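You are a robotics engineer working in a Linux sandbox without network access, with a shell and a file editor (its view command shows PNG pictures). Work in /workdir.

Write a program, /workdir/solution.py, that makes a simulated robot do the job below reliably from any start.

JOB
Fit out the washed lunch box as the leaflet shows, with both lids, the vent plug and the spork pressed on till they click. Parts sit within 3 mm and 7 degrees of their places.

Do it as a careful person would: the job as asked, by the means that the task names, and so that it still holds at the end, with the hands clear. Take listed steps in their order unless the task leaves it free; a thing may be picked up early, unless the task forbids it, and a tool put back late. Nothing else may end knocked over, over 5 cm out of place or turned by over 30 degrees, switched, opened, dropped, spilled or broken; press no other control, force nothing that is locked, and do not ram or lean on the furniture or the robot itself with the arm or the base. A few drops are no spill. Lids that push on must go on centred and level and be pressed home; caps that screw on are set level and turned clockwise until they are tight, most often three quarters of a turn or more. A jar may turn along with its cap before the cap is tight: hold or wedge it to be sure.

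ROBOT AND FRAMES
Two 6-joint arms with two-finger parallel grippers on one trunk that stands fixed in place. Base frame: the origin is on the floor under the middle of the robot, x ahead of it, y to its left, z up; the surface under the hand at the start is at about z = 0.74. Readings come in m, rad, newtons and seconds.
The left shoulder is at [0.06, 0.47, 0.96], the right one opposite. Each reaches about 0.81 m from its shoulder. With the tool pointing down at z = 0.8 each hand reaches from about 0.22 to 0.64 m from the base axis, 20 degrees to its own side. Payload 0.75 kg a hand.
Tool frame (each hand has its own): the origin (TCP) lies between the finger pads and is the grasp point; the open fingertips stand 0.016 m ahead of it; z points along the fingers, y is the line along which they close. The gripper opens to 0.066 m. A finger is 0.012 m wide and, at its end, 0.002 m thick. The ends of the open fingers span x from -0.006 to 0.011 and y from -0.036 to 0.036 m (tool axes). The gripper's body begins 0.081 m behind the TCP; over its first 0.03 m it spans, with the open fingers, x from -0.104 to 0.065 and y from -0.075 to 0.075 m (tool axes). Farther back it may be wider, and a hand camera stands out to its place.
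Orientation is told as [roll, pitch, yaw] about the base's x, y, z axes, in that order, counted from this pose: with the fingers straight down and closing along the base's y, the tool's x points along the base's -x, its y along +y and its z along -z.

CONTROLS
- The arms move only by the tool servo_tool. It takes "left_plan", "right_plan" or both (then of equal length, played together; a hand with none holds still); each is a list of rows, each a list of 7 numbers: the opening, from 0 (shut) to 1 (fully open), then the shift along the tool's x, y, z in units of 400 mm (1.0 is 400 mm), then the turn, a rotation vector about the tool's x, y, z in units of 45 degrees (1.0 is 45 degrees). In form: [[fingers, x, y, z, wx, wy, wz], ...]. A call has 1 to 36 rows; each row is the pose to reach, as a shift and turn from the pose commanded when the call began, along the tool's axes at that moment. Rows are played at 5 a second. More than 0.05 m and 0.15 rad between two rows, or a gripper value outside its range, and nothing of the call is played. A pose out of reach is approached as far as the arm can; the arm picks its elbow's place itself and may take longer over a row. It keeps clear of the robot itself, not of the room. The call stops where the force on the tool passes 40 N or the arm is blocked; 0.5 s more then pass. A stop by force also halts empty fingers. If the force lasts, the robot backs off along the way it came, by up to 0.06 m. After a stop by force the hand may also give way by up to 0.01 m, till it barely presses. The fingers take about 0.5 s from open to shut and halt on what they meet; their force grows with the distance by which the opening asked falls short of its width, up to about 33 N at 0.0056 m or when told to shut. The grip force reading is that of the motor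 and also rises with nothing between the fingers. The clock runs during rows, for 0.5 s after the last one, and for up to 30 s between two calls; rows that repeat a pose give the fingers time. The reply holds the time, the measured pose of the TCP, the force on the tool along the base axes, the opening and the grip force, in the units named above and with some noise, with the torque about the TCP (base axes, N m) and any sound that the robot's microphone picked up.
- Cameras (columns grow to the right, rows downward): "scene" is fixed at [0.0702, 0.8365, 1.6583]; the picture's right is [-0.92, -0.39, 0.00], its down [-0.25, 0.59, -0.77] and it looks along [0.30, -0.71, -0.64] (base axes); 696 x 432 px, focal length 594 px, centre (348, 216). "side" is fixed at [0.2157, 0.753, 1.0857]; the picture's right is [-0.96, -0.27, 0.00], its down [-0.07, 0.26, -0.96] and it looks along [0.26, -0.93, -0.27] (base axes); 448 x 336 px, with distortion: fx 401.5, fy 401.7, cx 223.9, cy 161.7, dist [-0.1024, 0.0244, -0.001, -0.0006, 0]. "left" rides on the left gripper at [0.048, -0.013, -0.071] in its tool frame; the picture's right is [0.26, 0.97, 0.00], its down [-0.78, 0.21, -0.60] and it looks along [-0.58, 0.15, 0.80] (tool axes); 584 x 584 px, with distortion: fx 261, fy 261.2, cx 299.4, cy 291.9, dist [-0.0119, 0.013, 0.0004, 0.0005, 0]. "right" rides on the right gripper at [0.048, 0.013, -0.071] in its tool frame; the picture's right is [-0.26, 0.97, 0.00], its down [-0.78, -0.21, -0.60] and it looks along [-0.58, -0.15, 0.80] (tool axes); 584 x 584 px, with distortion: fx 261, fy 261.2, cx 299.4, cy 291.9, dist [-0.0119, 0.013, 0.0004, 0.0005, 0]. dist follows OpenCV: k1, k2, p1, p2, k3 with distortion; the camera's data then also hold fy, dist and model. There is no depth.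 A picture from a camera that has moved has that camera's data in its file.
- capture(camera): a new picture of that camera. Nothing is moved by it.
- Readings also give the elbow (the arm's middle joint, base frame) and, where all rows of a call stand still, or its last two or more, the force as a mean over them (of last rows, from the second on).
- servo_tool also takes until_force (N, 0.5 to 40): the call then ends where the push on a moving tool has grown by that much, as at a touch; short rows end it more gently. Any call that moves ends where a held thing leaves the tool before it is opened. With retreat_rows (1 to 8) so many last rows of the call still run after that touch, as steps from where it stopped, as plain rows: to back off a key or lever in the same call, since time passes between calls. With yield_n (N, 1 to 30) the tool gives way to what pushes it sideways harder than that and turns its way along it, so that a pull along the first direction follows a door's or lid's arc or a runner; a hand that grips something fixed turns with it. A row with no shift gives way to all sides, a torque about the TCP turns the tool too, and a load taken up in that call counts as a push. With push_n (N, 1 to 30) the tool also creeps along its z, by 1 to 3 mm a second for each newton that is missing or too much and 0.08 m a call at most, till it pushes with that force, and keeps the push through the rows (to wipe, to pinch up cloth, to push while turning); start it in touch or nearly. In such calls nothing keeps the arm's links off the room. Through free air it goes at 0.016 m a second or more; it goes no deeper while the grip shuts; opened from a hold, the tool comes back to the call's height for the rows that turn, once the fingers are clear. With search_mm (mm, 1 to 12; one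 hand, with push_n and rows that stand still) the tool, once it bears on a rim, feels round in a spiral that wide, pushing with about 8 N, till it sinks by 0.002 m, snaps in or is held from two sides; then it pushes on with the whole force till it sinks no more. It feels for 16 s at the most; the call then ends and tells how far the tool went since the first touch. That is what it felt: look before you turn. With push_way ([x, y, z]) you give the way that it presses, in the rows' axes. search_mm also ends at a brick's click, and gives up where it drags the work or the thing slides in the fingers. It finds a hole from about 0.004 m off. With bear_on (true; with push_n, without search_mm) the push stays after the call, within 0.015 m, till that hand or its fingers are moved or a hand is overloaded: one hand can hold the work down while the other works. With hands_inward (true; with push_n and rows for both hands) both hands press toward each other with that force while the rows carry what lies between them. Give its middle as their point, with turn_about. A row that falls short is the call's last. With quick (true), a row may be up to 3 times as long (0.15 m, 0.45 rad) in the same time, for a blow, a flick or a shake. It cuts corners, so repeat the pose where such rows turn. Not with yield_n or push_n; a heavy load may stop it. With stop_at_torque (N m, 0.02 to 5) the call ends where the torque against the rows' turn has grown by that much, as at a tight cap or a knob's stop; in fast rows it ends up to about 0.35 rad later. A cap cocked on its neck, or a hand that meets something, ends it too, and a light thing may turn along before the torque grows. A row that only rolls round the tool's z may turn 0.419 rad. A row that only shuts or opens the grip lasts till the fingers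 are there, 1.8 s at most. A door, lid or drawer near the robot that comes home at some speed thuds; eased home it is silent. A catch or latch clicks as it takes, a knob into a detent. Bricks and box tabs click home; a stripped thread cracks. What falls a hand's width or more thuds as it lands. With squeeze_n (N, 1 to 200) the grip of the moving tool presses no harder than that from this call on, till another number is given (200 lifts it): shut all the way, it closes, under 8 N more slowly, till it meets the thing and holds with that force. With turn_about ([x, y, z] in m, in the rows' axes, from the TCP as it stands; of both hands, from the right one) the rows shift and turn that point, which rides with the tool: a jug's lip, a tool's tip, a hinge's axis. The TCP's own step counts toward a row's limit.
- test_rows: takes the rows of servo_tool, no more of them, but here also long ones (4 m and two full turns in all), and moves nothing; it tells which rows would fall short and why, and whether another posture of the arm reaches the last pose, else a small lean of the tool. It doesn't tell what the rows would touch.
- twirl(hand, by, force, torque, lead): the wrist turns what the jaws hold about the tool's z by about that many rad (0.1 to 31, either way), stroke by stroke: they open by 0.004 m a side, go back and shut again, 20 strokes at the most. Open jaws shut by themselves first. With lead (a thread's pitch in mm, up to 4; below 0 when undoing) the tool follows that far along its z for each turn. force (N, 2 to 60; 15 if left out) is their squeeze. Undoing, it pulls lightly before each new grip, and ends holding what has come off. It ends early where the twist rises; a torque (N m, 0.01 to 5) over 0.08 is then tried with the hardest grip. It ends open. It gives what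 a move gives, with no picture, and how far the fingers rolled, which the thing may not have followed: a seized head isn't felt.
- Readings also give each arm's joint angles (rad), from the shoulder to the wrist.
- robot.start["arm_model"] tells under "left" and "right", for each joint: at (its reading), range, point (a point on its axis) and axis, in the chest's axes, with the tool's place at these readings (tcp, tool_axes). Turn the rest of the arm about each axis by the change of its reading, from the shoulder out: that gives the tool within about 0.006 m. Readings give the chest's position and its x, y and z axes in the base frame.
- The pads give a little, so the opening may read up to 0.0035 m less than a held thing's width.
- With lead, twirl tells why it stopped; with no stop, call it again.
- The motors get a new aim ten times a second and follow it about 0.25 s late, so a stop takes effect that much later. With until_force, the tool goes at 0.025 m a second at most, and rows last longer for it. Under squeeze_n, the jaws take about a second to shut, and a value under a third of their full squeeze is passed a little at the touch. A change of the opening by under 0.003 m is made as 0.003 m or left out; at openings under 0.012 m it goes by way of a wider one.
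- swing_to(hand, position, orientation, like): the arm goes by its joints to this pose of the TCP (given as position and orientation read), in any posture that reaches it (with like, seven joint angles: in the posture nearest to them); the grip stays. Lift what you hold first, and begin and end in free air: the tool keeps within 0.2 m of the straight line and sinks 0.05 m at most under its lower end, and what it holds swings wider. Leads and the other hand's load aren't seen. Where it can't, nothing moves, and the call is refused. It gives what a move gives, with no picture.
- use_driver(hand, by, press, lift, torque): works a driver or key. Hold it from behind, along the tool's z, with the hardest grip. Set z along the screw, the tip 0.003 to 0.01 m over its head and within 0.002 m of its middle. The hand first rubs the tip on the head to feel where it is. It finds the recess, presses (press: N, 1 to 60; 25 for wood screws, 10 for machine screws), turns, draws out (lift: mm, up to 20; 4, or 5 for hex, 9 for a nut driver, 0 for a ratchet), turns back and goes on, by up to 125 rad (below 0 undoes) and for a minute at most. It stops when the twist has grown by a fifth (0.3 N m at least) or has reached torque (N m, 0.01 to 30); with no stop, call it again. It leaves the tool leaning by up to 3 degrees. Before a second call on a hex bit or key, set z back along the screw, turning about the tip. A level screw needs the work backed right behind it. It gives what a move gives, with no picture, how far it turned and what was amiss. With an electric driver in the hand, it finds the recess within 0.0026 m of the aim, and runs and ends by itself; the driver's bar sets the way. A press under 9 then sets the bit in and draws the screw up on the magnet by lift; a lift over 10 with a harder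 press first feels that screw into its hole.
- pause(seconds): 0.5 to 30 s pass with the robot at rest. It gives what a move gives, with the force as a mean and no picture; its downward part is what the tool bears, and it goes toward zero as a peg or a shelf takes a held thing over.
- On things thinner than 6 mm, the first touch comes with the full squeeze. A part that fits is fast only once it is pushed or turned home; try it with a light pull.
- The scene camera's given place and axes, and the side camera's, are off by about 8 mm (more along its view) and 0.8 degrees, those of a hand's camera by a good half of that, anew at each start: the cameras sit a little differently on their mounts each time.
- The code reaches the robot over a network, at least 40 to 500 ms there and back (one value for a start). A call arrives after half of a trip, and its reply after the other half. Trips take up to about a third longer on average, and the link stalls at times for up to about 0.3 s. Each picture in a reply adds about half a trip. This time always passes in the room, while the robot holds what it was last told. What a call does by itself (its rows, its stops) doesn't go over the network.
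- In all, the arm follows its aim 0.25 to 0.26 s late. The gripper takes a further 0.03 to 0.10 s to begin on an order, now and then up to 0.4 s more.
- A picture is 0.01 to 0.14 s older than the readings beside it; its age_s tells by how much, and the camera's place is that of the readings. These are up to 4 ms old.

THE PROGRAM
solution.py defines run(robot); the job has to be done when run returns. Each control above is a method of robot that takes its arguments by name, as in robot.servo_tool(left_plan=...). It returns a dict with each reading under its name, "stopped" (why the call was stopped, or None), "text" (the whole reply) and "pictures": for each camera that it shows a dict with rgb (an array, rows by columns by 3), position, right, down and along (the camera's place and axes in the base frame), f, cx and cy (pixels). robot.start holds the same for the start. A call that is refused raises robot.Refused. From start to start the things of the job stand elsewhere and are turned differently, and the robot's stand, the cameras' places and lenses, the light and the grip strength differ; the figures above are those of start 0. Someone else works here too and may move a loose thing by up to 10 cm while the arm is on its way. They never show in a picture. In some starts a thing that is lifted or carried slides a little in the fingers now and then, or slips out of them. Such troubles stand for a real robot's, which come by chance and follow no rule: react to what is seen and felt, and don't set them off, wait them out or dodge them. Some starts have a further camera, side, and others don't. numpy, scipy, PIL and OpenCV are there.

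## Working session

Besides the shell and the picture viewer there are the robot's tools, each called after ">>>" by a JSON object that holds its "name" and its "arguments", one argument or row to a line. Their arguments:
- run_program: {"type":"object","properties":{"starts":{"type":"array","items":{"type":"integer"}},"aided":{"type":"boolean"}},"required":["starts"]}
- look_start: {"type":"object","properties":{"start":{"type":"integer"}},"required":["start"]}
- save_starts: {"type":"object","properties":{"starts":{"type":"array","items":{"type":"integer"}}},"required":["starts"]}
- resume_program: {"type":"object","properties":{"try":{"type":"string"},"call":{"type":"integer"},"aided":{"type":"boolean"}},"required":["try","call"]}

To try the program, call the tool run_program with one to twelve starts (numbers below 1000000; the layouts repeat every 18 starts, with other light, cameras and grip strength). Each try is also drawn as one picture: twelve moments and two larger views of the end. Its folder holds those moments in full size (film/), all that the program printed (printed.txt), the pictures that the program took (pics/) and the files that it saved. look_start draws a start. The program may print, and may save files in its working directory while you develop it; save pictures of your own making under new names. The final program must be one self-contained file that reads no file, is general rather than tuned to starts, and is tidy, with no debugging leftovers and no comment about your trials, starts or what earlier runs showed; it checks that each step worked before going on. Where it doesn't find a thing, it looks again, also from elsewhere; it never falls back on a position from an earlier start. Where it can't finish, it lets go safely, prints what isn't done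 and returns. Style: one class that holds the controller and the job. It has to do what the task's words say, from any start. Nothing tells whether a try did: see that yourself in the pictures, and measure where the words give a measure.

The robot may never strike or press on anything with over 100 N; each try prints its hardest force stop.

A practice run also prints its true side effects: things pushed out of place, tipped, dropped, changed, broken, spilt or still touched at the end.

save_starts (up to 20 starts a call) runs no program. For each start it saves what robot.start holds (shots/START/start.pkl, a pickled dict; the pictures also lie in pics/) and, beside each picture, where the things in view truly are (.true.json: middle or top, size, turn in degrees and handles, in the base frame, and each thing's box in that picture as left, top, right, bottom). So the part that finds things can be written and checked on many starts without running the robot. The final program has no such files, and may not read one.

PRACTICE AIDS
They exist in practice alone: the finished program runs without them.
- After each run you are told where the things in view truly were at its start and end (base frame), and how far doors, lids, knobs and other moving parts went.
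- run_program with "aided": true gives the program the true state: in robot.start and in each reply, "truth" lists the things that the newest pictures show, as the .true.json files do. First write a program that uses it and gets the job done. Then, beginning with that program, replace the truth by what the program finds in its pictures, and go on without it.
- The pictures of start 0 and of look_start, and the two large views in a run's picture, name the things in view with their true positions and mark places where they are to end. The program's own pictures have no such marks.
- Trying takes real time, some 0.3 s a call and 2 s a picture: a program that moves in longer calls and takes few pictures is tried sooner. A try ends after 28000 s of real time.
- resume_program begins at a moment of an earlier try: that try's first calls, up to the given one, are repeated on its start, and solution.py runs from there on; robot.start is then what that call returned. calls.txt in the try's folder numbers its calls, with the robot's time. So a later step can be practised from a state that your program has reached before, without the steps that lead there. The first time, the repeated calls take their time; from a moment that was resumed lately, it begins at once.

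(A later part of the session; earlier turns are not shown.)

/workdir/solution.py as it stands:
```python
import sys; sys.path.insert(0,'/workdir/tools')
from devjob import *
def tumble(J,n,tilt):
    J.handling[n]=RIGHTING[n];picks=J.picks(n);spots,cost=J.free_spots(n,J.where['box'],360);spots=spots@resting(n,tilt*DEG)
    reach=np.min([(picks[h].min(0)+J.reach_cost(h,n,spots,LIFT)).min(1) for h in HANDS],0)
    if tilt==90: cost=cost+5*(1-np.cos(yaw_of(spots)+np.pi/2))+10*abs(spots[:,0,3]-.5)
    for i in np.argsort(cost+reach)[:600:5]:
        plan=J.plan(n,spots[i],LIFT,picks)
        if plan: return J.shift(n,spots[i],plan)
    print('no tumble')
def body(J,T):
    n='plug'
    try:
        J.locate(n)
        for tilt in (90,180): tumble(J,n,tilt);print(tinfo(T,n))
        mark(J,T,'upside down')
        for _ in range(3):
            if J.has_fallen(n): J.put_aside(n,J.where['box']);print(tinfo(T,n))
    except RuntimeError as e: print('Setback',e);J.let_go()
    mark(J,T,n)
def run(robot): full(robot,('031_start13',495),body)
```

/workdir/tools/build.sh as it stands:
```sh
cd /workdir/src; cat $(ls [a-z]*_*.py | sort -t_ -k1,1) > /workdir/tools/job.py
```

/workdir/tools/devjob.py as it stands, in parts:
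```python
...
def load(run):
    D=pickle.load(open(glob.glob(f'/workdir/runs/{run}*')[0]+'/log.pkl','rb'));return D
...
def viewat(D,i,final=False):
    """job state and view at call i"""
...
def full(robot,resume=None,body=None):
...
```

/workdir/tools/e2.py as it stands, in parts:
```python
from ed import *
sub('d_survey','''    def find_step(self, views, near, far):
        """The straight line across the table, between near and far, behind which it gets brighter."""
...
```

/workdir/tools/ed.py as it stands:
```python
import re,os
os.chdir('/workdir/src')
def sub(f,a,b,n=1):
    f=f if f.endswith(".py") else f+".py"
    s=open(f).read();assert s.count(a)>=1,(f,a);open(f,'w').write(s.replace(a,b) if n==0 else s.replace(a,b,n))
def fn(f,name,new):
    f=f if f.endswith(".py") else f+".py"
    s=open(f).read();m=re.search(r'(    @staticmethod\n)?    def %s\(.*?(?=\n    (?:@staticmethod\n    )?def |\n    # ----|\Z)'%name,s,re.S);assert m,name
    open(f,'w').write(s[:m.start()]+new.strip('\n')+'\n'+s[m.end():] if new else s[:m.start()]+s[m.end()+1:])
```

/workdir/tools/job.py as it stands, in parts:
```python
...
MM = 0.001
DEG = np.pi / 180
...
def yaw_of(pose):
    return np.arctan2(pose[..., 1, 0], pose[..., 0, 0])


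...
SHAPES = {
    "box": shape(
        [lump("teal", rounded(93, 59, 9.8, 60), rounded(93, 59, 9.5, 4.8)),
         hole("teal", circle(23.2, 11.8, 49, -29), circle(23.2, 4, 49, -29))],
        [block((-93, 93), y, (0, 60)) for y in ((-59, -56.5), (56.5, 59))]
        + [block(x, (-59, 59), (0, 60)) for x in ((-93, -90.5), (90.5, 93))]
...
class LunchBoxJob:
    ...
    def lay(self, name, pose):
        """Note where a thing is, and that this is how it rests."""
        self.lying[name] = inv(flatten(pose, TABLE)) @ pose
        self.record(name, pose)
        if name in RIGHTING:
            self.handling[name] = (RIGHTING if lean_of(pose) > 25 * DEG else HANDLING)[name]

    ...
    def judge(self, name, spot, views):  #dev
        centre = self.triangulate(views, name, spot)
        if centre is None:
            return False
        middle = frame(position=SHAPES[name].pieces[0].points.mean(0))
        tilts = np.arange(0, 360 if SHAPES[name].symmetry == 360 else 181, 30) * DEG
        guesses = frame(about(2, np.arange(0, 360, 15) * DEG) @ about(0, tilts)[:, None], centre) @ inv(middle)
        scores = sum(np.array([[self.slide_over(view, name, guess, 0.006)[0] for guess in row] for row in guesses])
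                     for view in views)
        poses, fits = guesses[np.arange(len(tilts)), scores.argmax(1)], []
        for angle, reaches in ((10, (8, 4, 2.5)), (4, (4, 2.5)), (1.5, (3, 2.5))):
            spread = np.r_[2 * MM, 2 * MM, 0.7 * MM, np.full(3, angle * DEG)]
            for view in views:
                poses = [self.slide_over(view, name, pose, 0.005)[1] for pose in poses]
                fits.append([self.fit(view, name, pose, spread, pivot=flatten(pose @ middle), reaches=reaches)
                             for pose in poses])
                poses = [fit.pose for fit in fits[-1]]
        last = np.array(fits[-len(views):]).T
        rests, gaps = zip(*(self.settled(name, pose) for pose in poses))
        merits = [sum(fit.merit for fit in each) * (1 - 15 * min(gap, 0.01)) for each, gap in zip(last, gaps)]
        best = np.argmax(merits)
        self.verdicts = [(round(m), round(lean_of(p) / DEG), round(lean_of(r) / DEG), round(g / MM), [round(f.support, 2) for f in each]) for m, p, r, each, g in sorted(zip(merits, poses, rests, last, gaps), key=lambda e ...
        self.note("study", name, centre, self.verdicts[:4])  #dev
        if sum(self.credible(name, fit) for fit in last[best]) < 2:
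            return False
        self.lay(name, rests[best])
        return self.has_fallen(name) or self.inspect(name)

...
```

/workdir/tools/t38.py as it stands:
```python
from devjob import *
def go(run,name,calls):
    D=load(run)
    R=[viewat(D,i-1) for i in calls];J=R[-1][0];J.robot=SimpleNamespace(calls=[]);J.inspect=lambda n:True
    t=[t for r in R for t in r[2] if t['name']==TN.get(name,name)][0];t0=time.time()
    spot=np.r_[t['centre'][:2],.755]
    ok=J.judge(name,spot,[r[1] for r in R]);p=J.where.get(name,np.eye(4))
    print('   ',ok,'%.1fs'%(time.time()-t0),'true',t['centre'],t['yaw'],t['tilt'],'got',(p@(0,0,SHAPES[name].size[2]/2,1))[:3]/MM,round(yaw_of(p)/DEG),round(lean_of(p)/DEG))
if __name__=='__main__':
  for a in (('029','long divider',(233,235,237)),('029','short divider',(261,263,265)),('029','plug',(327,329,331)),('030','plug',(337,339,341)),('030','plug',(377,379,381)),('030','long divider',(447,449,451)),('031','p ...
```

```bash
cd /workdir/tools; cat > e9.py <<'E'
from ed import *
sub('d_survey','spread = np.r_[2 * MM, 2 * MM, 0.7 * MM, np.full(3, angle * DEG)]','spread = np.r_[2 * MM, 2 * MM, 0.04 * SHAPES[name].size.max(), np.full(3, angle * DEG)]')
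E
PYTHONPATH=. python e9.py; sh build.sh; python t38.py | grep true; sed -i 's/yaw_of(spots)+np.pi\/2/yaw_of(spots)-np.pi\/2/; s/cost=cost+5\*/cost=cost+50*/' ../solution.py; python - <<'E'
from devjob import *
D=load('032');J,v,tr=viewat(D,550);J.lay('plug',J.where['plug']);print(yaw_of(J.where['plug'])/DEG,J.where['plug'][:3,2])
E
```

```text
    True 5.1s true [0.458, 0.286, 0.744] -62.0 90 got [453.7 288.2 741.5] -62 90
    True 3.0s true [0.417, 0.246, 0.764] -70.0 0 got [413.8 248.5 764. ] 111 0
    True 2.4s true [0.424, -0.466, 0.75] 115.0 90 got [ 427.8 -461.2  750. ] -65 90
    True 2.4s true [0.424, -0.466, 0.75] 115.0 90 got [ 427.8 -460.8  750. ] -65 90
    True 2.4s true [0.503, -0.195, 0.75] 90.0 90 got [ 505.7 -192.7  750. ] -89 90
    True 4.9s true [0.458, 0.286, 0.744] -62.0 90 got [454.4 287.6 741.5] -62 90
    True 2.3s true [0.545, -0.123, 0.75] -11.0 0 got [ 544.  -119.6  745.5] -153 0
    True 2.2s true [0.462, -0.341, 0.75] 116.0 0 got [ 461.4 -338.5  745.5] 147 0
90.0 [-1.  0.  0.]
```

```bash
cd /workdir; sed -i "s/yaw_of(spots)-np.pi\/2/yaw_of(spots)+np.pi\/2/; s/('031_start13',495)/('032_start13',552)/" solution.py; cat solution.py | tail -3
```

```text
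    except RuntimeError as e: print('Setback',e);J.let_go()
    mark(J,T,n)
def run(robot): full(robot,('032_start13',552),body)
```

>>> {"name": "resume_program", "arguments": {
  "try": "032_start13",
  "call": 552,
  "aided": true
}}

```text
start 13: the program ran to its end; ended at 1038 s after 138 calls; force stops 0; side effects: none; picture: runs/033_start13/film.png
truly, at the start (base frame, m): lunch box middle [0.527, -0.129, 0.77], turned -85.0 degrees; dressing pot middle [0.307, -0.156, 0.76], turned 178.0 degrees; long divider middle [0.451, 0.134, 0.774], turned -71.0 degrees; short divider middle [0.412, 0.12, 0.774], turned -71.0 degrees; ice pack middle [0.364, -0.024, 0.751], turned -110.0 degrees; dressing pot lid middle [0.606, 0.048, 0.746], turned -38.0 degrees; lunch box lid middle [0.638, -0.382, 0.757], turned 9.0 degrees; vent plug middle [0.339, -0.102, 0.75], turned -150.0 degrees; spork middle [0.408, -0.198, 0.757], turned -93.0 degrees; peg rack middle [0.433, 0.128, 0.755], turned -71.0 degrees; spork rest middle [0.408, -0.193, 0.746], turned -93.0 degrees
truly, at the end (base frame, m): lunch box middle [0.364, -0.031, 0.77], turned -180.0 degrees; long divider middle [0.458, 0.286, 0.744], turned -62.0 degrees; short divider middle [0.417, 0.246, 0.764], turned -70.0 degrees; ice pack middle [0.348, -0.339, 0.751], turned 8.0 degrees; dressing pot lid middle [0.603, 0.081, 0.746], turned -40.0 degrees; lunch box lid middle [0.638, -0.382, 0.757], turned 9.0 degrees; vent plug middle [0.546, -0.125, 0.75], turned -40.0 degrees; spork middle [0.412, -0.198, 0.757], turned -89.0 degrees; spork rest middle [0.41, -0.193, 0.746], turned -91.0 degrees; leaflet middle [0.807, -0.014, 0.873], turned -95.0 degrees; juice jug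 middle [0.37, 0.556, 0.774], turned -90.0 degrees; peg rack middle [0.434, 0.128, 0.755], turned -71.0 degrees; dust cover middle [0.545, 0.575, 0.778], turned -90.0 degrees; juicer motor base middle [0.48, 0.775, 0.779], turned -90.0 degrees
```

```bash
cd /workdir; grep -vE "lowered" runs/033_start13/full.txt | cut -c1-220 | grep -v "   down" | head -70
```

```text
[560] study plug [ 499.3 -181.   751.8] [(130, 90, 90, 1, [0.89, 0.89, 0.92]), (126, 90, 90, 1, [0.89, 0.89, 0.88]), (54, 25, 25, 5, [0.69, 0.53, 0.63]), (48, 153, 153, 0, [0.54, 0.54, 0.56])]
[564] track plug 54 0.89 [ 1.1  0.5 -0.7 -0.2 -0.7 -0. ] [0.1 0.3 0.6 0.3 0.3 0.4] 0.32 
[575] closed 18.3 [-0.8  0.  -1. ] -0.05 33.1
[577] grip plug 39 0.81 [ 0.5 -0.3 -0.8  0.   0.1 -0.1] 0.27 
[579] grip plug 39 0.81 [ 0.1  0.  -0.1  0.   0.  -0. ] 0.23 
[602] study plug [ 497.6 -165.1  751.6] [(132, 89, 90, 1, [0.93, 0.89, 0.9]), (127, 90, 90, 1, [0.91, 0.89, 0.86]), (80, 83, 90, 1, [0.68, 0.69, 0.78]), (47, 157, 157, 0, [0.6, 0.47, 0.54])]
{'centre': [0.502, -0.167, 0.75], 'yaw': 90.0, 'tilt': 90, 'foot_top_z': [0.736, 0.764]}
no tumble
{'centre': [0.502, -0.167, 0.75], 'yaw': 90.0, 'tilt': 90, 'foot_top_z': [0.736, 0.764]}
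MARK upside down 603
[603] ===== aside plug right 0.07 [ 465.  -331.3  750. ] 90.0 90.0
[607] track plug 54 0.9 [ 0.9  0.5 -0.8 -0.2 -0.3 -0. ] [0.1 0.2 0.6 0.3 0.3 0.4] 0.19 
[617] closed 18.3 [-0.9 -0.  -0.1] -0.67 33.3
[619] grip plug 39 0.83 [ 0.4 -0.2 -1.   0.  -0.3 -0. ] 0.27 
[621] grip plug 40 0.85 [ 0.  -0.  -0.1 -0.  -0.  -0. ] 0.04 
[644] study plug [ 458.6 -342.   752.3] [(135, 91, 90, 1, [0.84, 0.92, 0.92]), (134, 91, 90, 1, [0.86, 0.9, 0.92]), (134, 91, 90, 0, [0.86, 0.9, 0.92]), (58, 152, 152, 0, [0.51, 0.4, 0.79])]
{'centre': [0.461, -0.343, 0.75], 'yaw': 150.0, 'tilt': 90, 'foot_top_z': [0.736, 0.764]}
[644] ===== aside plug right 7.42 [ 540. -120.  740.] 0.0 130.0
[648] track plug 54 0.93 [ 0.3  0.2  2.1  0.1 -0.9  0. ] [0.1 0.1 0.6 0.3 0.3 0.4] 0.12 
[656] closed 18.3 [ 1.1  0.  -0.8] -0.16 33.1
[658] grip plug 38 0.86 [ 0.3 -0.8  0.5 -0.1  0.4  0.3] -0.04 
[661]   other 42 0.91 [-0.3  0.3 -1.6 -0.  -0.1  0. ]
[661] grip plug 22 0.5 [-0.2  0.1 -0.1 -0.  -0.1  0. ] 0.23 
[687] study plug [ 543.6 -123.3  754.3] [(140, 1, 0, 1, [0.9, 0.96, 0.95]), (137, 1, 0, 0, [0.86, 0.96, 0.93]), (70, 167, 180, 8, [0.67, 0.89, 0.54]), (70, 167, 180, 8, [0.65, 0.91, 0.54])]
[689] track plug 48 0.96 [ 0.3 -0.7 -0.4 -0.  -0.1 -0. ] [0.2 0.1 0.7 0.3 0.3 1. ] -0.39 
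{'centre': [0.546, -0.125, 0.75], 'yaw': -40.0, 'tilt': 0, 'foot_top_z': [0.74, 0.76]}
MARK plug 690
```

```bash
cd /workdir; ls; wc -l src/*.py; cat solution.py; cat tools/build.sh; cat tools/devjob.py
```

```text
pics
runs
shots
solution.py
src
src_ctx8
start0
tools
view
   215 src/a_head.py
    26 src/b2_const.py
   116 src/b_shapes.py
   497 src/c_core.py
   297 src/d_survey.py
   255 src/e_plan.py
   348 src/f_hand.py
   139 src/g_job.py
  1893 total
import sys; sys.path.insert(0,'/workdir/tools')
from devjob import *
def tumble(J,n,tilt):
    J.handling[n]=RIGHTING[n];picks=J.picks(n);spots,cost=J.free_spots(n,J.where['box'],360);spots=spots@resting(n,tilt*DEG)
    reach=np.min([(picks[h].min(0)+J.reach_cost(h,n,spots,LIFT)).min(1) for h in HANDS],0)
    if tilt==90: cost=cost+50*(1-np.cos(yaw_of(spots)+np.pi/2))+10*abs(spots[:,0,3]-.5)
    for i in np.argsort(cost+reach)[:600:5]:
        plan=J.plan(n,spots[i],LIFT,picks)
        if plan: return J.shift(n,spots[i],plan)
    print('no tumble')
def body(J,T):
    n='plug'
    try:
        J.locate(n)
        for tilt in (90,180): tumble(J,n,tilt);print(tinfo(T,n))
        mark(J,T,'upside down')
        for _ in range(3):
            if J.has_fallen(n): J.put_aside(n,J.where['box']);print(tinfo(T,n))
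    except RuntimeError as e: print('Setback',e);J.let_go()
    mark(J,T,n)
def run(robot): full(robot,('032_start13',552),body)
cd /workdir/src; cat $(ls [a-z]*_*.py | sort -t_ -k1,1) > /workdir/tools/job.py
"""logging wrapper used while developing"""
import sys,pickle,traceback,time
sys.path.insert(0,'/workdir/tools')
from off import *
class Tap:
    def __init__(s,robot): s.r=robot;s.start=robot.start;s.Refused=robot.Refused;s.calls=[];s.truth={t['name']:t for t in robot.start.get('truth',[])};s.job=None
    def __getattr__(s,n):
        def f(**kw):
            r=getattr(s.r,n)(**kw);rec=dict(r);J=s.job
            for t in r.get('truth') or []: s.truth[t['name']]=t
            if rec.get('pictures'):
                rec['pictures']={k:{**p,'rgb':cv2.imencode('.png',p['rgb'])[1]} for k,p in rec['pictures'].items()}
            st=state(J) if J is not None and n=='capture' else None
            s.calls.append((n,kw,rec,st));return r
        return f
    def true(s,name): return tpose(list(s.truth.values()),name)
def state(J): return pickle.dumps({k:v for k,v in vars(J).items() if k not in('robot','views','mapped','maps') and not callable(v) and not(k=='reading' and v is J.robot.start)})
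def upgrade(J,st):
    vars(J).update(st)
    J.handling={n:(RIGHTING if h.sink or len(h.grips)>len(HANDLING[n].grips) else HANDLING)[n] for n,h in J.handling.items()}
    for n,z in st.get('feet',{}).items(): J.lying.setdefault(n,raised(np.eye(4),z))
def mark(J,T,label):
    J.reading=T.pause(seconds=.5);T.calls[-1]=T.calls[-1][:3]+(state(J),);print('MARK',label,len(T.calls))
def devrun(robot,body,cls=None,resume=None):
    T=Tap(robot)
    if resume:
        D=load(resume[0]);J=(cls or LunchBoxJob)(SimpleNamespace(start=D['start']));J.robot=T;upgrade(J,pickle.loads(D['calls'][resume[1]-1][3]));T.start=D['start']
        T.calls=D['calls'][:resume[1]]
        for c in T.calls:
            for t in c[2].get('truth') or []: T.truth[t['name']]=t
    else: J=(cls or LunchBoxJob)(T)
    T.job=J
    try: body(J,T)
    except BaseException: traceback.print_exc(file=sys.stdout)
    finally: pickle.dump(dict(start=T.start,calls=T.calls,arms=J.arms,where=J.where),open('log.pkl','wb'))
def compare(J,T):
    G=J.where['box']@inv(T.true('box'))
    for n in SHAPES:
        t=T.true(n)
        if t is None: continue
        if n not in J.where: print('  MISSING',n);continue
        d=inv(G@t)@J.where[n];s=SHAPES[n].symmetry
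        print('  %s %s yaw %.1f'%(n,(d[:3,3]/MM).round(1),((yaw_of(d)/DEG+s/2)%s-s/2) if s else 0),end=';')
    print()
def load(run):
    D=pickle.load(open(glob.glob(f'/workdir/runs/{run}*')[0]+'/log.pkl','rb'));return D
def shots(D): return [i for i,c in enumerate(D['calls']) if c[0]=='capture']
def viewat(D,i,final=False):
    """job state and view at call i"""
    J=LunchBoxJob(SimpleNamespace(start=D['start']));n,kw,rec,st=D['calls'][i];st=pickle.loads(st)
    if isinstance(st,dict): upgrade(J,st)
    else: J.arms,J.where,rd=st;J.reading=rd or J.reading
    if final:
        for h in HANDS: J.arms[h].errors=D['arms'][h].errors
    h=kw['camera'];p=dict(rec['pictures'][h]);p['rgb']=cv2.imdecode(p['rgb'],1)
    return J,J.view_of(h,p,J.reading[h+'_width']),rec.get('truth')
def trace(D):
    """commanded and measured joints after every motion call"""
    J=LunchBoxJob(SimpleNamespace(start=D['start']));aim={h:J.read_pose(h) for h in HANDS};out=[]
    for i,(n,kw,rec,st) in enumerate(D['calls']):
        if n=='capture':continue
        J.reading=rec
        if n=='servo_tool':
            h=[k for k in kw if k.endswith('_plan')][0][:-5];aim[h]=aim[h]@nudge(np.array(kw[h+'_plan'][-1][1:])*ROW_UNITS)
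            if rec['stopped']:aim[h]=J.read_pose(h)
            out.append(SimpleNamespace(i=i,h=h,cmd=joints_of(h,aim[h]),q=J.joints(h),aim=aim[h],pose=J.read_pose(h),rec=rec,rows=len(kw[h+'_plan'])))
    return out
np.set_printoptions(precision=1,suppress=True,linewidth=200)
def rel(T,name,host='box'):
    t=next(t for t in T.truth.values() if t['name']==TN.get(name,name));d=inv(T.true(host))@T.true(name);print('TRUE',name,d[:3,3]/MM,round(yaw_of(d)/DEG),'tilt',t['tilt'],t['foot_top_z'])
class DevJob(LunchBoxJob):
    def stage(s,label):
        T=s.robot
        if T.truth:
            if label=='survey': compare(s,T)
            elif label in SEATS:
                try: rel(T,label,'lid' if SEATS[label].host=='lid' else 'box')
                except Exception as e: print('no truth',e)
        mark(s,T,label)
def full(robot,resume=None,body=None):
    import contextlib
    def rest(J,T):
        if not resume: return J.run()
        J.survey=lambda:None
        if resume[2:]!=('arrange',): J.arrange0=J.arrange
        first=J.persist
        def persist(step,*a):
            if step.__name__=='arrange' and resume[2:]!=('arrange',): return
            if a and a[0] in J.fitted and (not SEATS[a[0]].clicks or a[0] in J.clicked): return
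            return first(step,*a)
        J.persist=persist;J.run()
    with open('full.txt','w',buffering=1) as f, contextlib.redirect_stdout(f): devrun(robot,body or rest,DevJob,resume and resume[:2])
    print(''.join(l for l in open('full.txt') if l.startswith(('Setback','Given','The lunch','Trace')))[-400:])
def drop_in_carry(J,hand,target,row):
    """practice: let go in mid carry"""
    arm=J.arms[hand];name=arm.held;play=J.play
    def cut(h,path,opening=None,**o):
        if h!=hand or len(path)<4: return play(h,path,opening,**o)
        k=min(row if row>=1 else int(row*len(path)),len(path)-1);batch=np.array(path[:k+2]);w=J.reading[h+'_width']
        rows=[[0 if i<k-1 else min((w+.012)/FULL_OPENING,1),*(step_of(s)/ROW_UNITS).tolist()] for i,s in enumerate(inv(tool_pose(h,arm.aim))@tool_pose(h,batch))]
        J.reading=J.robot.servo_tool(**{h+'_plan':rows+rows[-1:]*2});arm.aim=batch[-1];arm.goal=J.tool(h);J.play=play
        J.set_opening(h,0);print('DROPPED',name,'row',k,'of',len(path));raise RuntimeError('dropped on purpose')
    J.play=cut
    try: LunchBoxJob.carry(J,hand,target)
    finally: del J.play
def tinfo(T,name):
    t=next(t for t in T.truth.values() if t['name']==TN.get(name,name));return {k:v for k,v in t.items() if k not in('name','box','size')}
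```

```bash
cd /workdir; cat src/a_head.py src/b_shapes.py src/b2_const.py
```

```text
"""Fit out the lunch box as its leaflet shows.

Poses are 4 x 4 matrices in metres. The shapes of the things are given in millimetres, in frames
at the middle of their undersides. The hand cameras fit these shapes to the pictures; the same
fits tell how far the arms truly are from their readings.
"""
from copy import copy
from types import SimpleNamespace

import cv2
import numpy as np
from numpy.linalg import inv, norm
from scipy.optimize import least_squares

MM = 0.001
DEG = np.pi / 180
TABLE = 0.74
HANDS = ("left", "right")

# ---------------------------------------------------------------- geometry


def turn(vector):
    """Rotation matrices of rotation vectors."""
    vector = np.asarray(vector, float)
    angle = norm(vector, axis=-1)[..., None, None]
    cross = np.cross(np.eye(3), vector[..., None, :])
    return (np.eye(3) + np.sinc(angle / np.pi) * cross
            + 0.5 * np.sinc(angle / (2 * np.pi)) ** 2 * cross @ cross)


def turn_of(matrix):
    """Rotation vector of a rotation by less than half a turn."""
    axis = 0.5 * (matrix[[2, 0, 1], [1, 2, 0]] - matrix[[1, 2, 0], [2, 0, 1]])
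    return axis / np.sinc(np.arctan2(norm(axis), 0.5 * (np.trace(matrix) - 1)) / np.pi)


def about(axis, angle):
    """Rotation about the x (0), y (1) or z (2) axis."""
    return turn(np.multiply.outer(angle, np.eye(3)[axis]))


def frame(rotation=np.eye(3), position=(0, 0, 0)):
    shape = np.broadcast_shapes(np.shape(rotation)[:-2], np.shape(position)[:-1])
    pose = np.zeros(shape + (4, 4))
    pose[..., :3, :3], pose[..., :3, 3], pose[..., 3, 3] = rotation, position, 1
    return pose


def level(x, y, z=TABLE, yaw=0.0):
    return frame(about(2, yaw), np.stack(np.broadcast_arrays(x, y, z), -1))


def nudge(step):
    """Pose of a shift and a rotation vector."""
    return frame(turn(step[3:]), step[:3])


def step_of(pose):
    return np.r_[pose[:3, 3], turn_of(pose[:3, :3])]


def raised(pose, height):
    return frame(position=(0, 0, height)) @ pose


def apply(pose, points):
    return points @ np.swapaxes(pose[..., :3, :3], -1, -2) + pose[..., None, :3, 3]


def yaw_of(pose):
    return np.arctan2(pose[..., 1, 0], pose[..., 0, 0])


def lean_of(pose):
    return np.arccos(np.clip(pose[..., 2, 2], -1, 1))


def flatten(pose, z=None):
    return level(pose[0, 3], pose[1, 3], pose[2, 3] if z is None else z, yaw_of(pose))


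def wrap(angle):
    return (angle + np.pi) % (2 * np.pi) - np.pi


def ramp(value, low, high):
    return np.clip((value - low) / (high - low), 0, 1)


# ---------------------------------------------------------------- arms

SHOULDER = {"left": np.array([0.06, 0.47, 0.96]), "right": np.array([0.06, -0.47, 0.96])}
UPPER_ARM, UPPER_BEND, FOREARM, WRIST_TO_TOOL = np.hypot(0.3, 0.06), np.arctan2(0.06, 0.3), 0.3, 0.1997
JOINT_LOW = np.array([-1.6, -1.1, 0.42, -1.7, 0.25, -2.75])
JOINT_HIGH = np.array([1.6, 1.195, 3.0, 1.7, 2.1, 2.75])
STIFFNESS = np.array([80.0, 390, 320, 45, 105, 50])
CORRECTION = np.array([4, 0.01, 0.01, 5, 6, 10]) / 1000
DOWN = np.diag([-1.0, 1, -1])
FULL_OPENING = 0.066
PAD = np.array([0.0034, 0, 0.016])      # middle of the fingertips in the tool frame


def tool_pose(hand, joints):
    """Waist, shoulder, elbow, forearm roll, wrist pitch and tool roll to the tool's pose."""
    q = np.moveaxis(joints, -1, 0)
    waist = about(2, q[0])
    forearm = waist @ about(1, q[1] + q[2])
    tool = forearm @ about(2, q[3]) @ about(1, q[4]) @ about(2, q[5])
    upper = waist @ about(1, q[1] + UPPER_BEND)
    return frame(tool, SHOULDER[hand] + UPPER_ARM * upper[..., 2] + FOREARM * forearm[..., 2]
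                 + WRIST_TO_TOOL * tool[..., 2])


def joints_of(hand, pose):
    """Inverse of tool_pose; out of reach the elbow comes out nearly straight."""
    x, y, z = np.moveaxis(pose[..., :3, 3] - WRIST_TO_TOOL * pose[..., :3, 2] - SHOULDER[hand], -1, 0)
    bend = (x * x + y * y + z * z - UPPER_ARM ** 2 - FOREARM ** 2) / (2 * UPPER_ARM * FOREARM)
    waist, elbow = np.arctan2(y, x), np.arccos(np.clip(bend, -1, 0.98))
    shoulder = (np.arctan2(np.hypot(x, y), z)
                - np.arctan2(FOREARM * np.sin(elbow), UPPER_ARM + FOREARM * np.cos(elbow)))
    wrist = about(1, -shoulder - elbow) @ about(2, -waist) @ pose[..., :3, :3]
    return np.stack([waist, shoulder - UPPER_BEND, elbow + UPPER_BEND,
                     np.arctan2(wrist[..., 1, 2], wrist[..., 0, 2]), lean_of(wrist),
                     np.arctan2(wrist[..., 2, 1], -wrist[..., 2, 0])], -1)


def jacobian(hand, joints, point):
    """Shift of a point of the tool, and its turn, by each joint."""
    pose, moved = tool_pose(hand, joints), tool_pose(hand, joints + 1e-6 * np.eye(6))
    return np.array([np.r_[(each - pose)[:3] @ np.r_[point, 1], turn_of(each[:3, :3] @ pose[:3, :3].T)]
                     for each in moved]).T / 1e-6


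def pointing(yaw, lean=0.0, toward=0.0):
    """Tool down and turned by yaw, with the fingertips then leant toward an azimuth."""
    return about(2, toward) @ about(1, -lean) @ about(2, yaw - toward) @ DOWN


def finger(opening, side, part):
    """Corners of a finger's tapered end, or of its root, in the tool frame."""
    sections = {"end": ((16, -1.6, 8.3, 0, 1.8), (-24, -15.4, 16.6, 3.6, 18.4)),
                "shank": ((-24, -15.4, 16.6, 1, 18.4), (-45, -21, 22, 1, 26)),
                "root": ((-33, 10, 19, 0, 21), (-40, 10, 25, 0, 23), (-47, -21, 28, 0, 26),
                         (-62, -21, 28, 0, 34))}[part]
    return np.array([(x * MM, side * (opening / 2 + y * MM), z * MM) for z, x0, x1, y0, y1 in sections
                     for x in (x0, x1) for y in (y0, y1)])


def grid(x, y, z):
    return np.stack(np.meshgrid(x, y, z), -1).reshape(-1, 3) * MM


GRIPPER_BODY = np.vstack([grid(np.linspace(-104, 65, 10), np.linspace(-75, 75, 9), -81),
                          grid((45, 65), (-30, -10, 10, 30), -60), grid((-104, 65), (-75, 0, 75), (-111, -135))])


def gripper(opening):
    """Points on the gripper's underside, and how much room each needs."""
    corners = np.array([finger(opening, side, part) for side in (-1, 1) for part in ("end", "shank")])
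    points = np.linspace(corners[:, :4], corners[:, 4:], 7)
    points = np.linspace(points[..., :2, :], points[..., 2:, :], 3).reshape(-1, 3)
    return np.vstack([points, GRIPPER_BODY]), np.r_[np.zeros(len(points)), np.full(len(GRIPPER_BODY), 0.008)]


# ---------------------------------------------------------------- shapes

# hue, its tolerance (degrees), and the saturations between which a pixel comes to count
COLOURS = {"teal": (180, 18, 0.1, 0.5), "pale teal": (176, 26, 0.09, 0.2),
           "green": (72, 16, 0.4, 0.6), "yellow": (44, 7.5, 0.55, 0.7),
           "blue": (215, 14, 0.25, 0.45), "red": (5, 9, 0.35, 0.55),
           "orange": (24, 9, 0.5, 0.66), "wood": (31, 9, 0.25, 0.4), "pink": (343, 12, 0.17, 0.32)}


def circle(radius, z, x=0, y=0):
    angle = np.linspace(0, 2 * np.pi, 40, endpoint=False)
    return np.c_[x + radius * np.cos(angle), y + radius * np.sin(angle), np.full(40, z)] * MM


def rounded(half_x, half_y, radius, z, x=0, y=0):
    angle = (np.arange(4)[:, None] + np.linspace(0, 1, 5)).ravel() * np.pi / 2
    corner = np.repeat([(1, 1), (-1, 1), (-1, -1), (1, -1)], 5, 0) * (half_x - radius, half_y - radius)
    return np.c_[corner + radius * np.c_[np.cos(angle), np.sin(angle)] + (x, y), np.full(20, z)] * MM


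def pillow(half_x, half_y, radius, low, high, x=0):
    """A block with all its edges rounded."""
    return np.vstack([rounded(half_x - radius * (1 - c), half_y - radius * (1 - c), radius * c, z, x)
                      for c, s in ((1, 0), (0.87, 0.5), (0.5, 0.87), (0.02, 1))
                      for z in (low + radius * (1 - s), high - radius * (1 - s))])


def block(x, y, z):
    """Corners of a block from its ranges."""
    return np.array([(a, b, c) for a in x for b in y for c in z], float) * MM


def lump(colour, *points):
    """A convex piece, seen by its outline."""
    return SimpleNamespace(colour=colour, points=np.vstack(points), hole=False)


def hole(colour, *points):
    """A convex piece or an opening, seen by the colour round it."""
    return SimpleNamespace(colour=colour, points=np.vstack(points), hole=True)


def shape(pieces, solids, symmetry, glass=()):
    """Solids are blocks that hide and obstruct, glass only obstructs; symmetry is the least turn
    that changes nothing."""
    bounds = np.array([(solid.min(0), solid.max(0)) for solid in (*solids, *glass)])
    turns = frame(about(2, np.arange(0, 360, symmetry or 15) * DEG))
    return SimpleNamespace(pieces=pieces, solids=bounds, opaque=bounds[:len(solids)], symmetry=symmetry, turns=turns,
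                           size=bounds[:, 1].max(0) - bounds[:, 0].min(0))


def divider(colour, half, *ribs):
    plate = block((-half, half), (-1.5, 1.5), (0, 36))
    tab = np.vstack([block((-17, 17), (-1.5, 1.5), (36,)), block((-13, 13), (-1.5, 1.5), (48,))])
    return shape([lump(colour, piece) for piece in (plate, tab, *ribs)], [plate, tab, *ribs],
                 360 if ribs else 180)


SHAPES = {
    "box": shape(
        [lump("teal", rounded(93, 59, 9.8, 60), rounded(93, 59, 9.5, 4.8)),
         hole("teal", circle(23.2, 11.8, 49, -29), circle(23.2, 4, 49, -29))],
        [block((-93, 93), y, (0, 60)) for y in ((-59, -56.5), (56.5, 59))]
        + [block(x, (-59, 59), (0, 60)) for x in ((-93, -90.5), (90.5, 93))]
        + [block((2, 14), y, (0, 45)) for y in ((-57, -50), (50, 57))] + [block((84, 91), (-6, 6), (0, 45))], 360),
    "pot": shape([lump("white", circle(19, 40)), hole("white", circle(16, 40))],
                 [block((-19, 19), (-19, 19), (0, 40))], 0),
    "pot lid": shape([lump("red", circle(22.5, 0), circle(22.5, 12))],
                     [block((-21, 21), (-21, 21), (0, 12))], 0),
    "long divider": divider("green", 55.5, block((-4.5, 4.5), (-7.5, -1.5), (0, 36))),
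    "short divider": divider("yellow", 39.5),
    "ice pack": shape([lump("blue", pillow(21, 47, 4, 0, 22))], [block((-21, 21), (-47, 47), (0, 22))], 180),
    "lid": shape(
        [lump("teal", rounded(36, 6.9, 3.5, 11.5), pillow(36, 6.9, 3.7, 26, 34)),
         lump("teal", circle(10, 10, 0, 36), circle(10, 18.4, 0, 36))]
        + [lump("teal", block((x - 4.9, x + 4.9), (-36 + 7.6 * side, -36 + 10 * side), (10, 16.2)))
           for x in (-48, 8) for side in (-1, 1)]
        + [lump("teal", block((71.2 * side, 74 * side), (-43, -29), (10, 16))) for side in (-1, 1)]
        + [lump("pale teal", block((-80, 80), (51.1 * side, 55.6 * side), (5.8,))) for side in (-1, 1)]
        + [lump("pale teal", block((85.1 * side, 89.6 * side), (-46, 46), (5.8,))) for side in (-1, 1)],
        [block((-36, 36), (-7, 7), (10, 34)), block((-7, 7), (29, 43), (10, 18))], 360,
        glass=[block((-95, 95), (-61, 61), (6, 10))]),
    "plug": shape([lump("pink", circle(10, 8.7), circle(10, 20)), lump("pink", circle(3.5, 0), circle(5.5, 2), circle(5.5, 9))],
                  [block((-10, 10), (-10, 10), (9, 20))], 0),
    "spork": shape(
        [lump("orange", pillow(48.3, 6.4, 3.1, 4.8, 11.5, -21.7)),
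         lump("orange", *(block((x,), (-y, y), z) for x, y, z in (
             (24.3, 6.5, (0, 7.3)), (38, 14.6, (1,)), (51, 15.9, (3.5,)), (70, 12.2, (2.5,)))))],
        [block((-70, 25), (-6.4, 6.4), (5, 11)), block((25, 70), (-16, 16), (0, 6))], 360),
    "rack": shape([lump("wood", block((-62, 62), (-45, 45), (0, 10)))],
                  [block((-62, 62), (-45, 45), (0, 10))], 180,
                  glass=[block((x - 9, x + 9), (y - 8, y + 8), (10, 30)) for x in (-30, 30) for y in (-22, 22)]),
}
VEILED_BOX = [lump("tint", SHAPES["box"].pieces[0].points)]


def pinches(*spots, most=45):
    """Tool poses that pinch a thing at (x, y, z), closing across a yaw, with every lean up to the most."""
    leans = np.arange(-most, most + 1, 5) * DEG
    return np.concatenate([frame(pointing(yaw * DEG, leans, yaw * DEG), np.array(spot) * MM)
                           for *spot, yaw in spots]) @ frame(position=(0, 0, 0.003) - PAD)


def handling(width, gap, release, *spots, most=45):
    """How wide a thing is at its grips, and how much wider the fingers open to take it and to let it go."""
    return SimpleNamespace(width=width * MM, gap=gap * MM, release=release * MM, sink=0,
                           grips=pinches(*spots, most=most))


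def by_the_tab():
    """Grips on the ends of a divider's tab, with the fingertips flush with its far face; they sink on
    till they touch what it lies on."""
    how = handling(31.5, 16, 8, (0, 0, 42.5, 90), (0, 0, 42.5, 270), most=110)
    how.grips, how.sink = how.grips[abs(how.grips[:, 1, 2]) > 0.55], 5 * MM
    across, along = how.grips[:, 1, 0], how.grips[:, 1, 2]
    how.grips[:, 1, 3] -= np.sign(along) * (5 * abs(across) + 3 * abs(along) - 1.5) * MM
    return how


HANDLING = {
    "box": handling(2.5, 16, 9, *((x, y, 44, yaw) for x in (-40, -16, 34) for y in (-57.8, 57.8) for yaw in (0, 180)),
                    *((x, y, 44, yaw) for x, y in ((-91.8, 0), (91.8, 26)) for yaw in (-90, 90))),
    "pot": handling(38, 16, 8, (0, 0, 26, 0)),
    "pot lid": handling(45, 14, 8, (0, 0, 5.5, 0)),
    "long divider": handling(9, 16, 8, (0, -3, 27, 0), (0, -3, 27, 180)),
    "short divider": handling(3, 16, 9, (0, 0, 35, 0)),
    "ice pack": handling(42, 14, 5, (0, 0, 12, 90)),
    "lid": handling(14, 16, 10, (0, 0, 18, 0), (0, 0, 18, 180)),
    "plug": handling(20, 16, 8, (0, 0, 14, 0)),
    "spork": handling(13, 14, 8, (-14, 0, 6.5, 0), (-14, 0, 6.5, 180)),
}
# for the parts that can fall over
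RIGHTING = {"long divider": by_the_tab(), "short divider": by_the_tab(),
            "plug": handling(20, 16, 8, (0, 0, 13, 90), most=145)}


def resting(name, tilt):
    """A part tipped about its x axis, with its middle over the origin and its lowest point at that height."""
    corners = apply(frame(about(0, tilt)), np.vstack([piece.points for piece in SHAPES[name].pieces]))
    return frame(about(0, tilt), (0, -(corners[:, 1].max() + corners[:, 1].min()) / 2, -corners[:, 2].min()))


def seat(host, x, y, z, yaw, stops, within, skew=0, drop=0, clicks=False):
    """A part's place in its host; the heights above it at which it is lined up, and under which it
    has entered. A part as long as its gap passes the rim skewed. One for whose grip there is no room
    is let go in its guides, and drops."""
    return SimpleNamespace(host=host, pose=level(x * MM, y * MM, z * MM, yaw * DEG), stops=np.array(stops) * MM,
                           within=within * MM, skew=skew * DEG, drop=drop * MM, clicks=clicks)


# in the leaflet's order
SEATS = {
    "pot": seat("box", 49, -29, 4, 0, (66, 16), 4),
    "pot lid": seat("pot", 0, 0, 32, 0, (35, 16), 4, clicks=True),
    "long divider": seat("box", 8, 0, 4, 90, (64, 51), 18, skew=16, drop=9),
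    "short divider": seat("box", 50, 0, 4, 0, (64, 52), 22, skew=20, drop=13),
    "ice pack": seat("box", -43, 0, 4, 0, (66, 18), 4),
    "lid": seat("box", 0, 0, 54.5, 0, (45, 14), 4, clicks=True),
    "plug": seat("lid", 0, 36, 10, 0, (30, 14), 7.2, clicks=True),
    "spork": seat("lid", 0, -36, 10, 0, (30, 15), 5, clicks=True),
}
PRESSING = {name: pinches(*((x, 0, top + 3, yaw) for yaw in range(90, 450, every))) for name, x, top, every in (
    ("pot lid", 0, 12, 30), ("long divider", 0, 48, 180), ("short divider", 0, 48, 180),
    ("lid", 0, 34, 30), ("plug", 0, 20, 30), ("spork", -14, 11.5, 90))}
DIVIDERS = ("long divider", "short divider")
SMALL_PARTS = ("pot", "pot lid", "ice pack", "plug")
ROW_UNITS = np.array([0.4] * 3 + [np.pi / 4] * 3)
MOUNT_SPREAD = np.array([3 * MM, 3 * MM, 7 * MM, 0.4 * DEG, 0.4 * DEG, 0.4 * DEG])
MOUNT_FLOOR = np.array([0.3 * MM, 0.3 * MM, 0.4 * MM, 0.12 * DEG, 0.12 * DEG, 0.12 * DEG])
ERROR_SPREAD = np.r_[np.array([1.2, 0.4, 0.4, 4, 2.5, 0.8]) * DEG, 6 * MM, 6 * MM, 4 * MM, MOUNT_SPREAD]
SIGHTING_FLOOR = np.array([0.4 * MM, 0.4 * MM, 0.4 * MM, 0.15 * DEG, 0.15 * DEG, 0.15 * DEG])
STANDING = np.array([10 * MM, 10 * MM, 0.7 * MM, 0.3 * DEG, 0.3 * DEG, 10 * DEG])
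LOOSE = np.array([20 * MM, 20 * MM, 20 * MM, 5 * DEG, 5 * DEG, 10 * DEG])

FEET = {"long divider": (0.01,), "short divider": (0.01,), "spork": (0.012, 0)}
WORKSPACE = np.array([(0.2, -0.62), (0.74, 0.48)])
CALIBRATION_VIEWS = ((0, 10, 0.2), (-80, 20, 0.2), (-140, 10, 0.24), (140, 25, 0.24), (70, 10, 0.2), (0, 35, 0.22))
LOW_VIEWS = np.array([frame(pointing(yaw, 40 * DEG, yaw), about(2, yaw) @ (-back, 0, height))
                      for yaw in np.arange(0, 360, 20) * DEG for back, height in ((0.03, 0.045), (0.06, 0.08))])
SAFE_HEIGHT = 0.9
LEAFLET_WIDTH, LEAFLET_SLOPE = 0.42, 0.4
PARKED = {hand: frame(pointing(0), (0.36, SHOULDER[hand][1], 1.02)) for hand in HANDS}
LIFT = 0.03
ROOM = {"rack": 0.012, "lid": 0.012, "long divider": 0.012, "short divider": 0.012}
BLEEDING = 0.3
UNMOVED = np.array([1.5 * MM, 1.5 * MM, 0.7 * MM, 0.3 * DEG, 0.3 * DEG, 1 * DEG])
IN_HAND = np.array([0.4 * MM, 0.3 * MM, 0.3 * MM, 0.3 * DEG, 0.3 * DEG, 0.3 * DEG])
GUIDED = np.array([0.7 * MM, 0.4 * MM, 1.0 * MM, 0.7 * DEG, 1.5 * DEG, 0.3 * DEG])
SEATED = np.array([1.5 * MM, 1.5 * MM, 0.5 * MM, 0.2 * DEG, 0.2 * DEG, 2 * DEG])
PICKED = np.array([1.2 * MM, 0.6 * MM, 0.8 * MM, 0.6 * DEG, 0.7 * DEG, 0.7 * DEG])
SLIPPED = np.array([1.0 * MM, 0.3 * MM, 1.0 * MM, 0.1 * DEG, 0.7 * DEG, 0.1 * DEG])
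ROW6 = np.array([MM] * 3 + [DEG] * 3)  #dev
```

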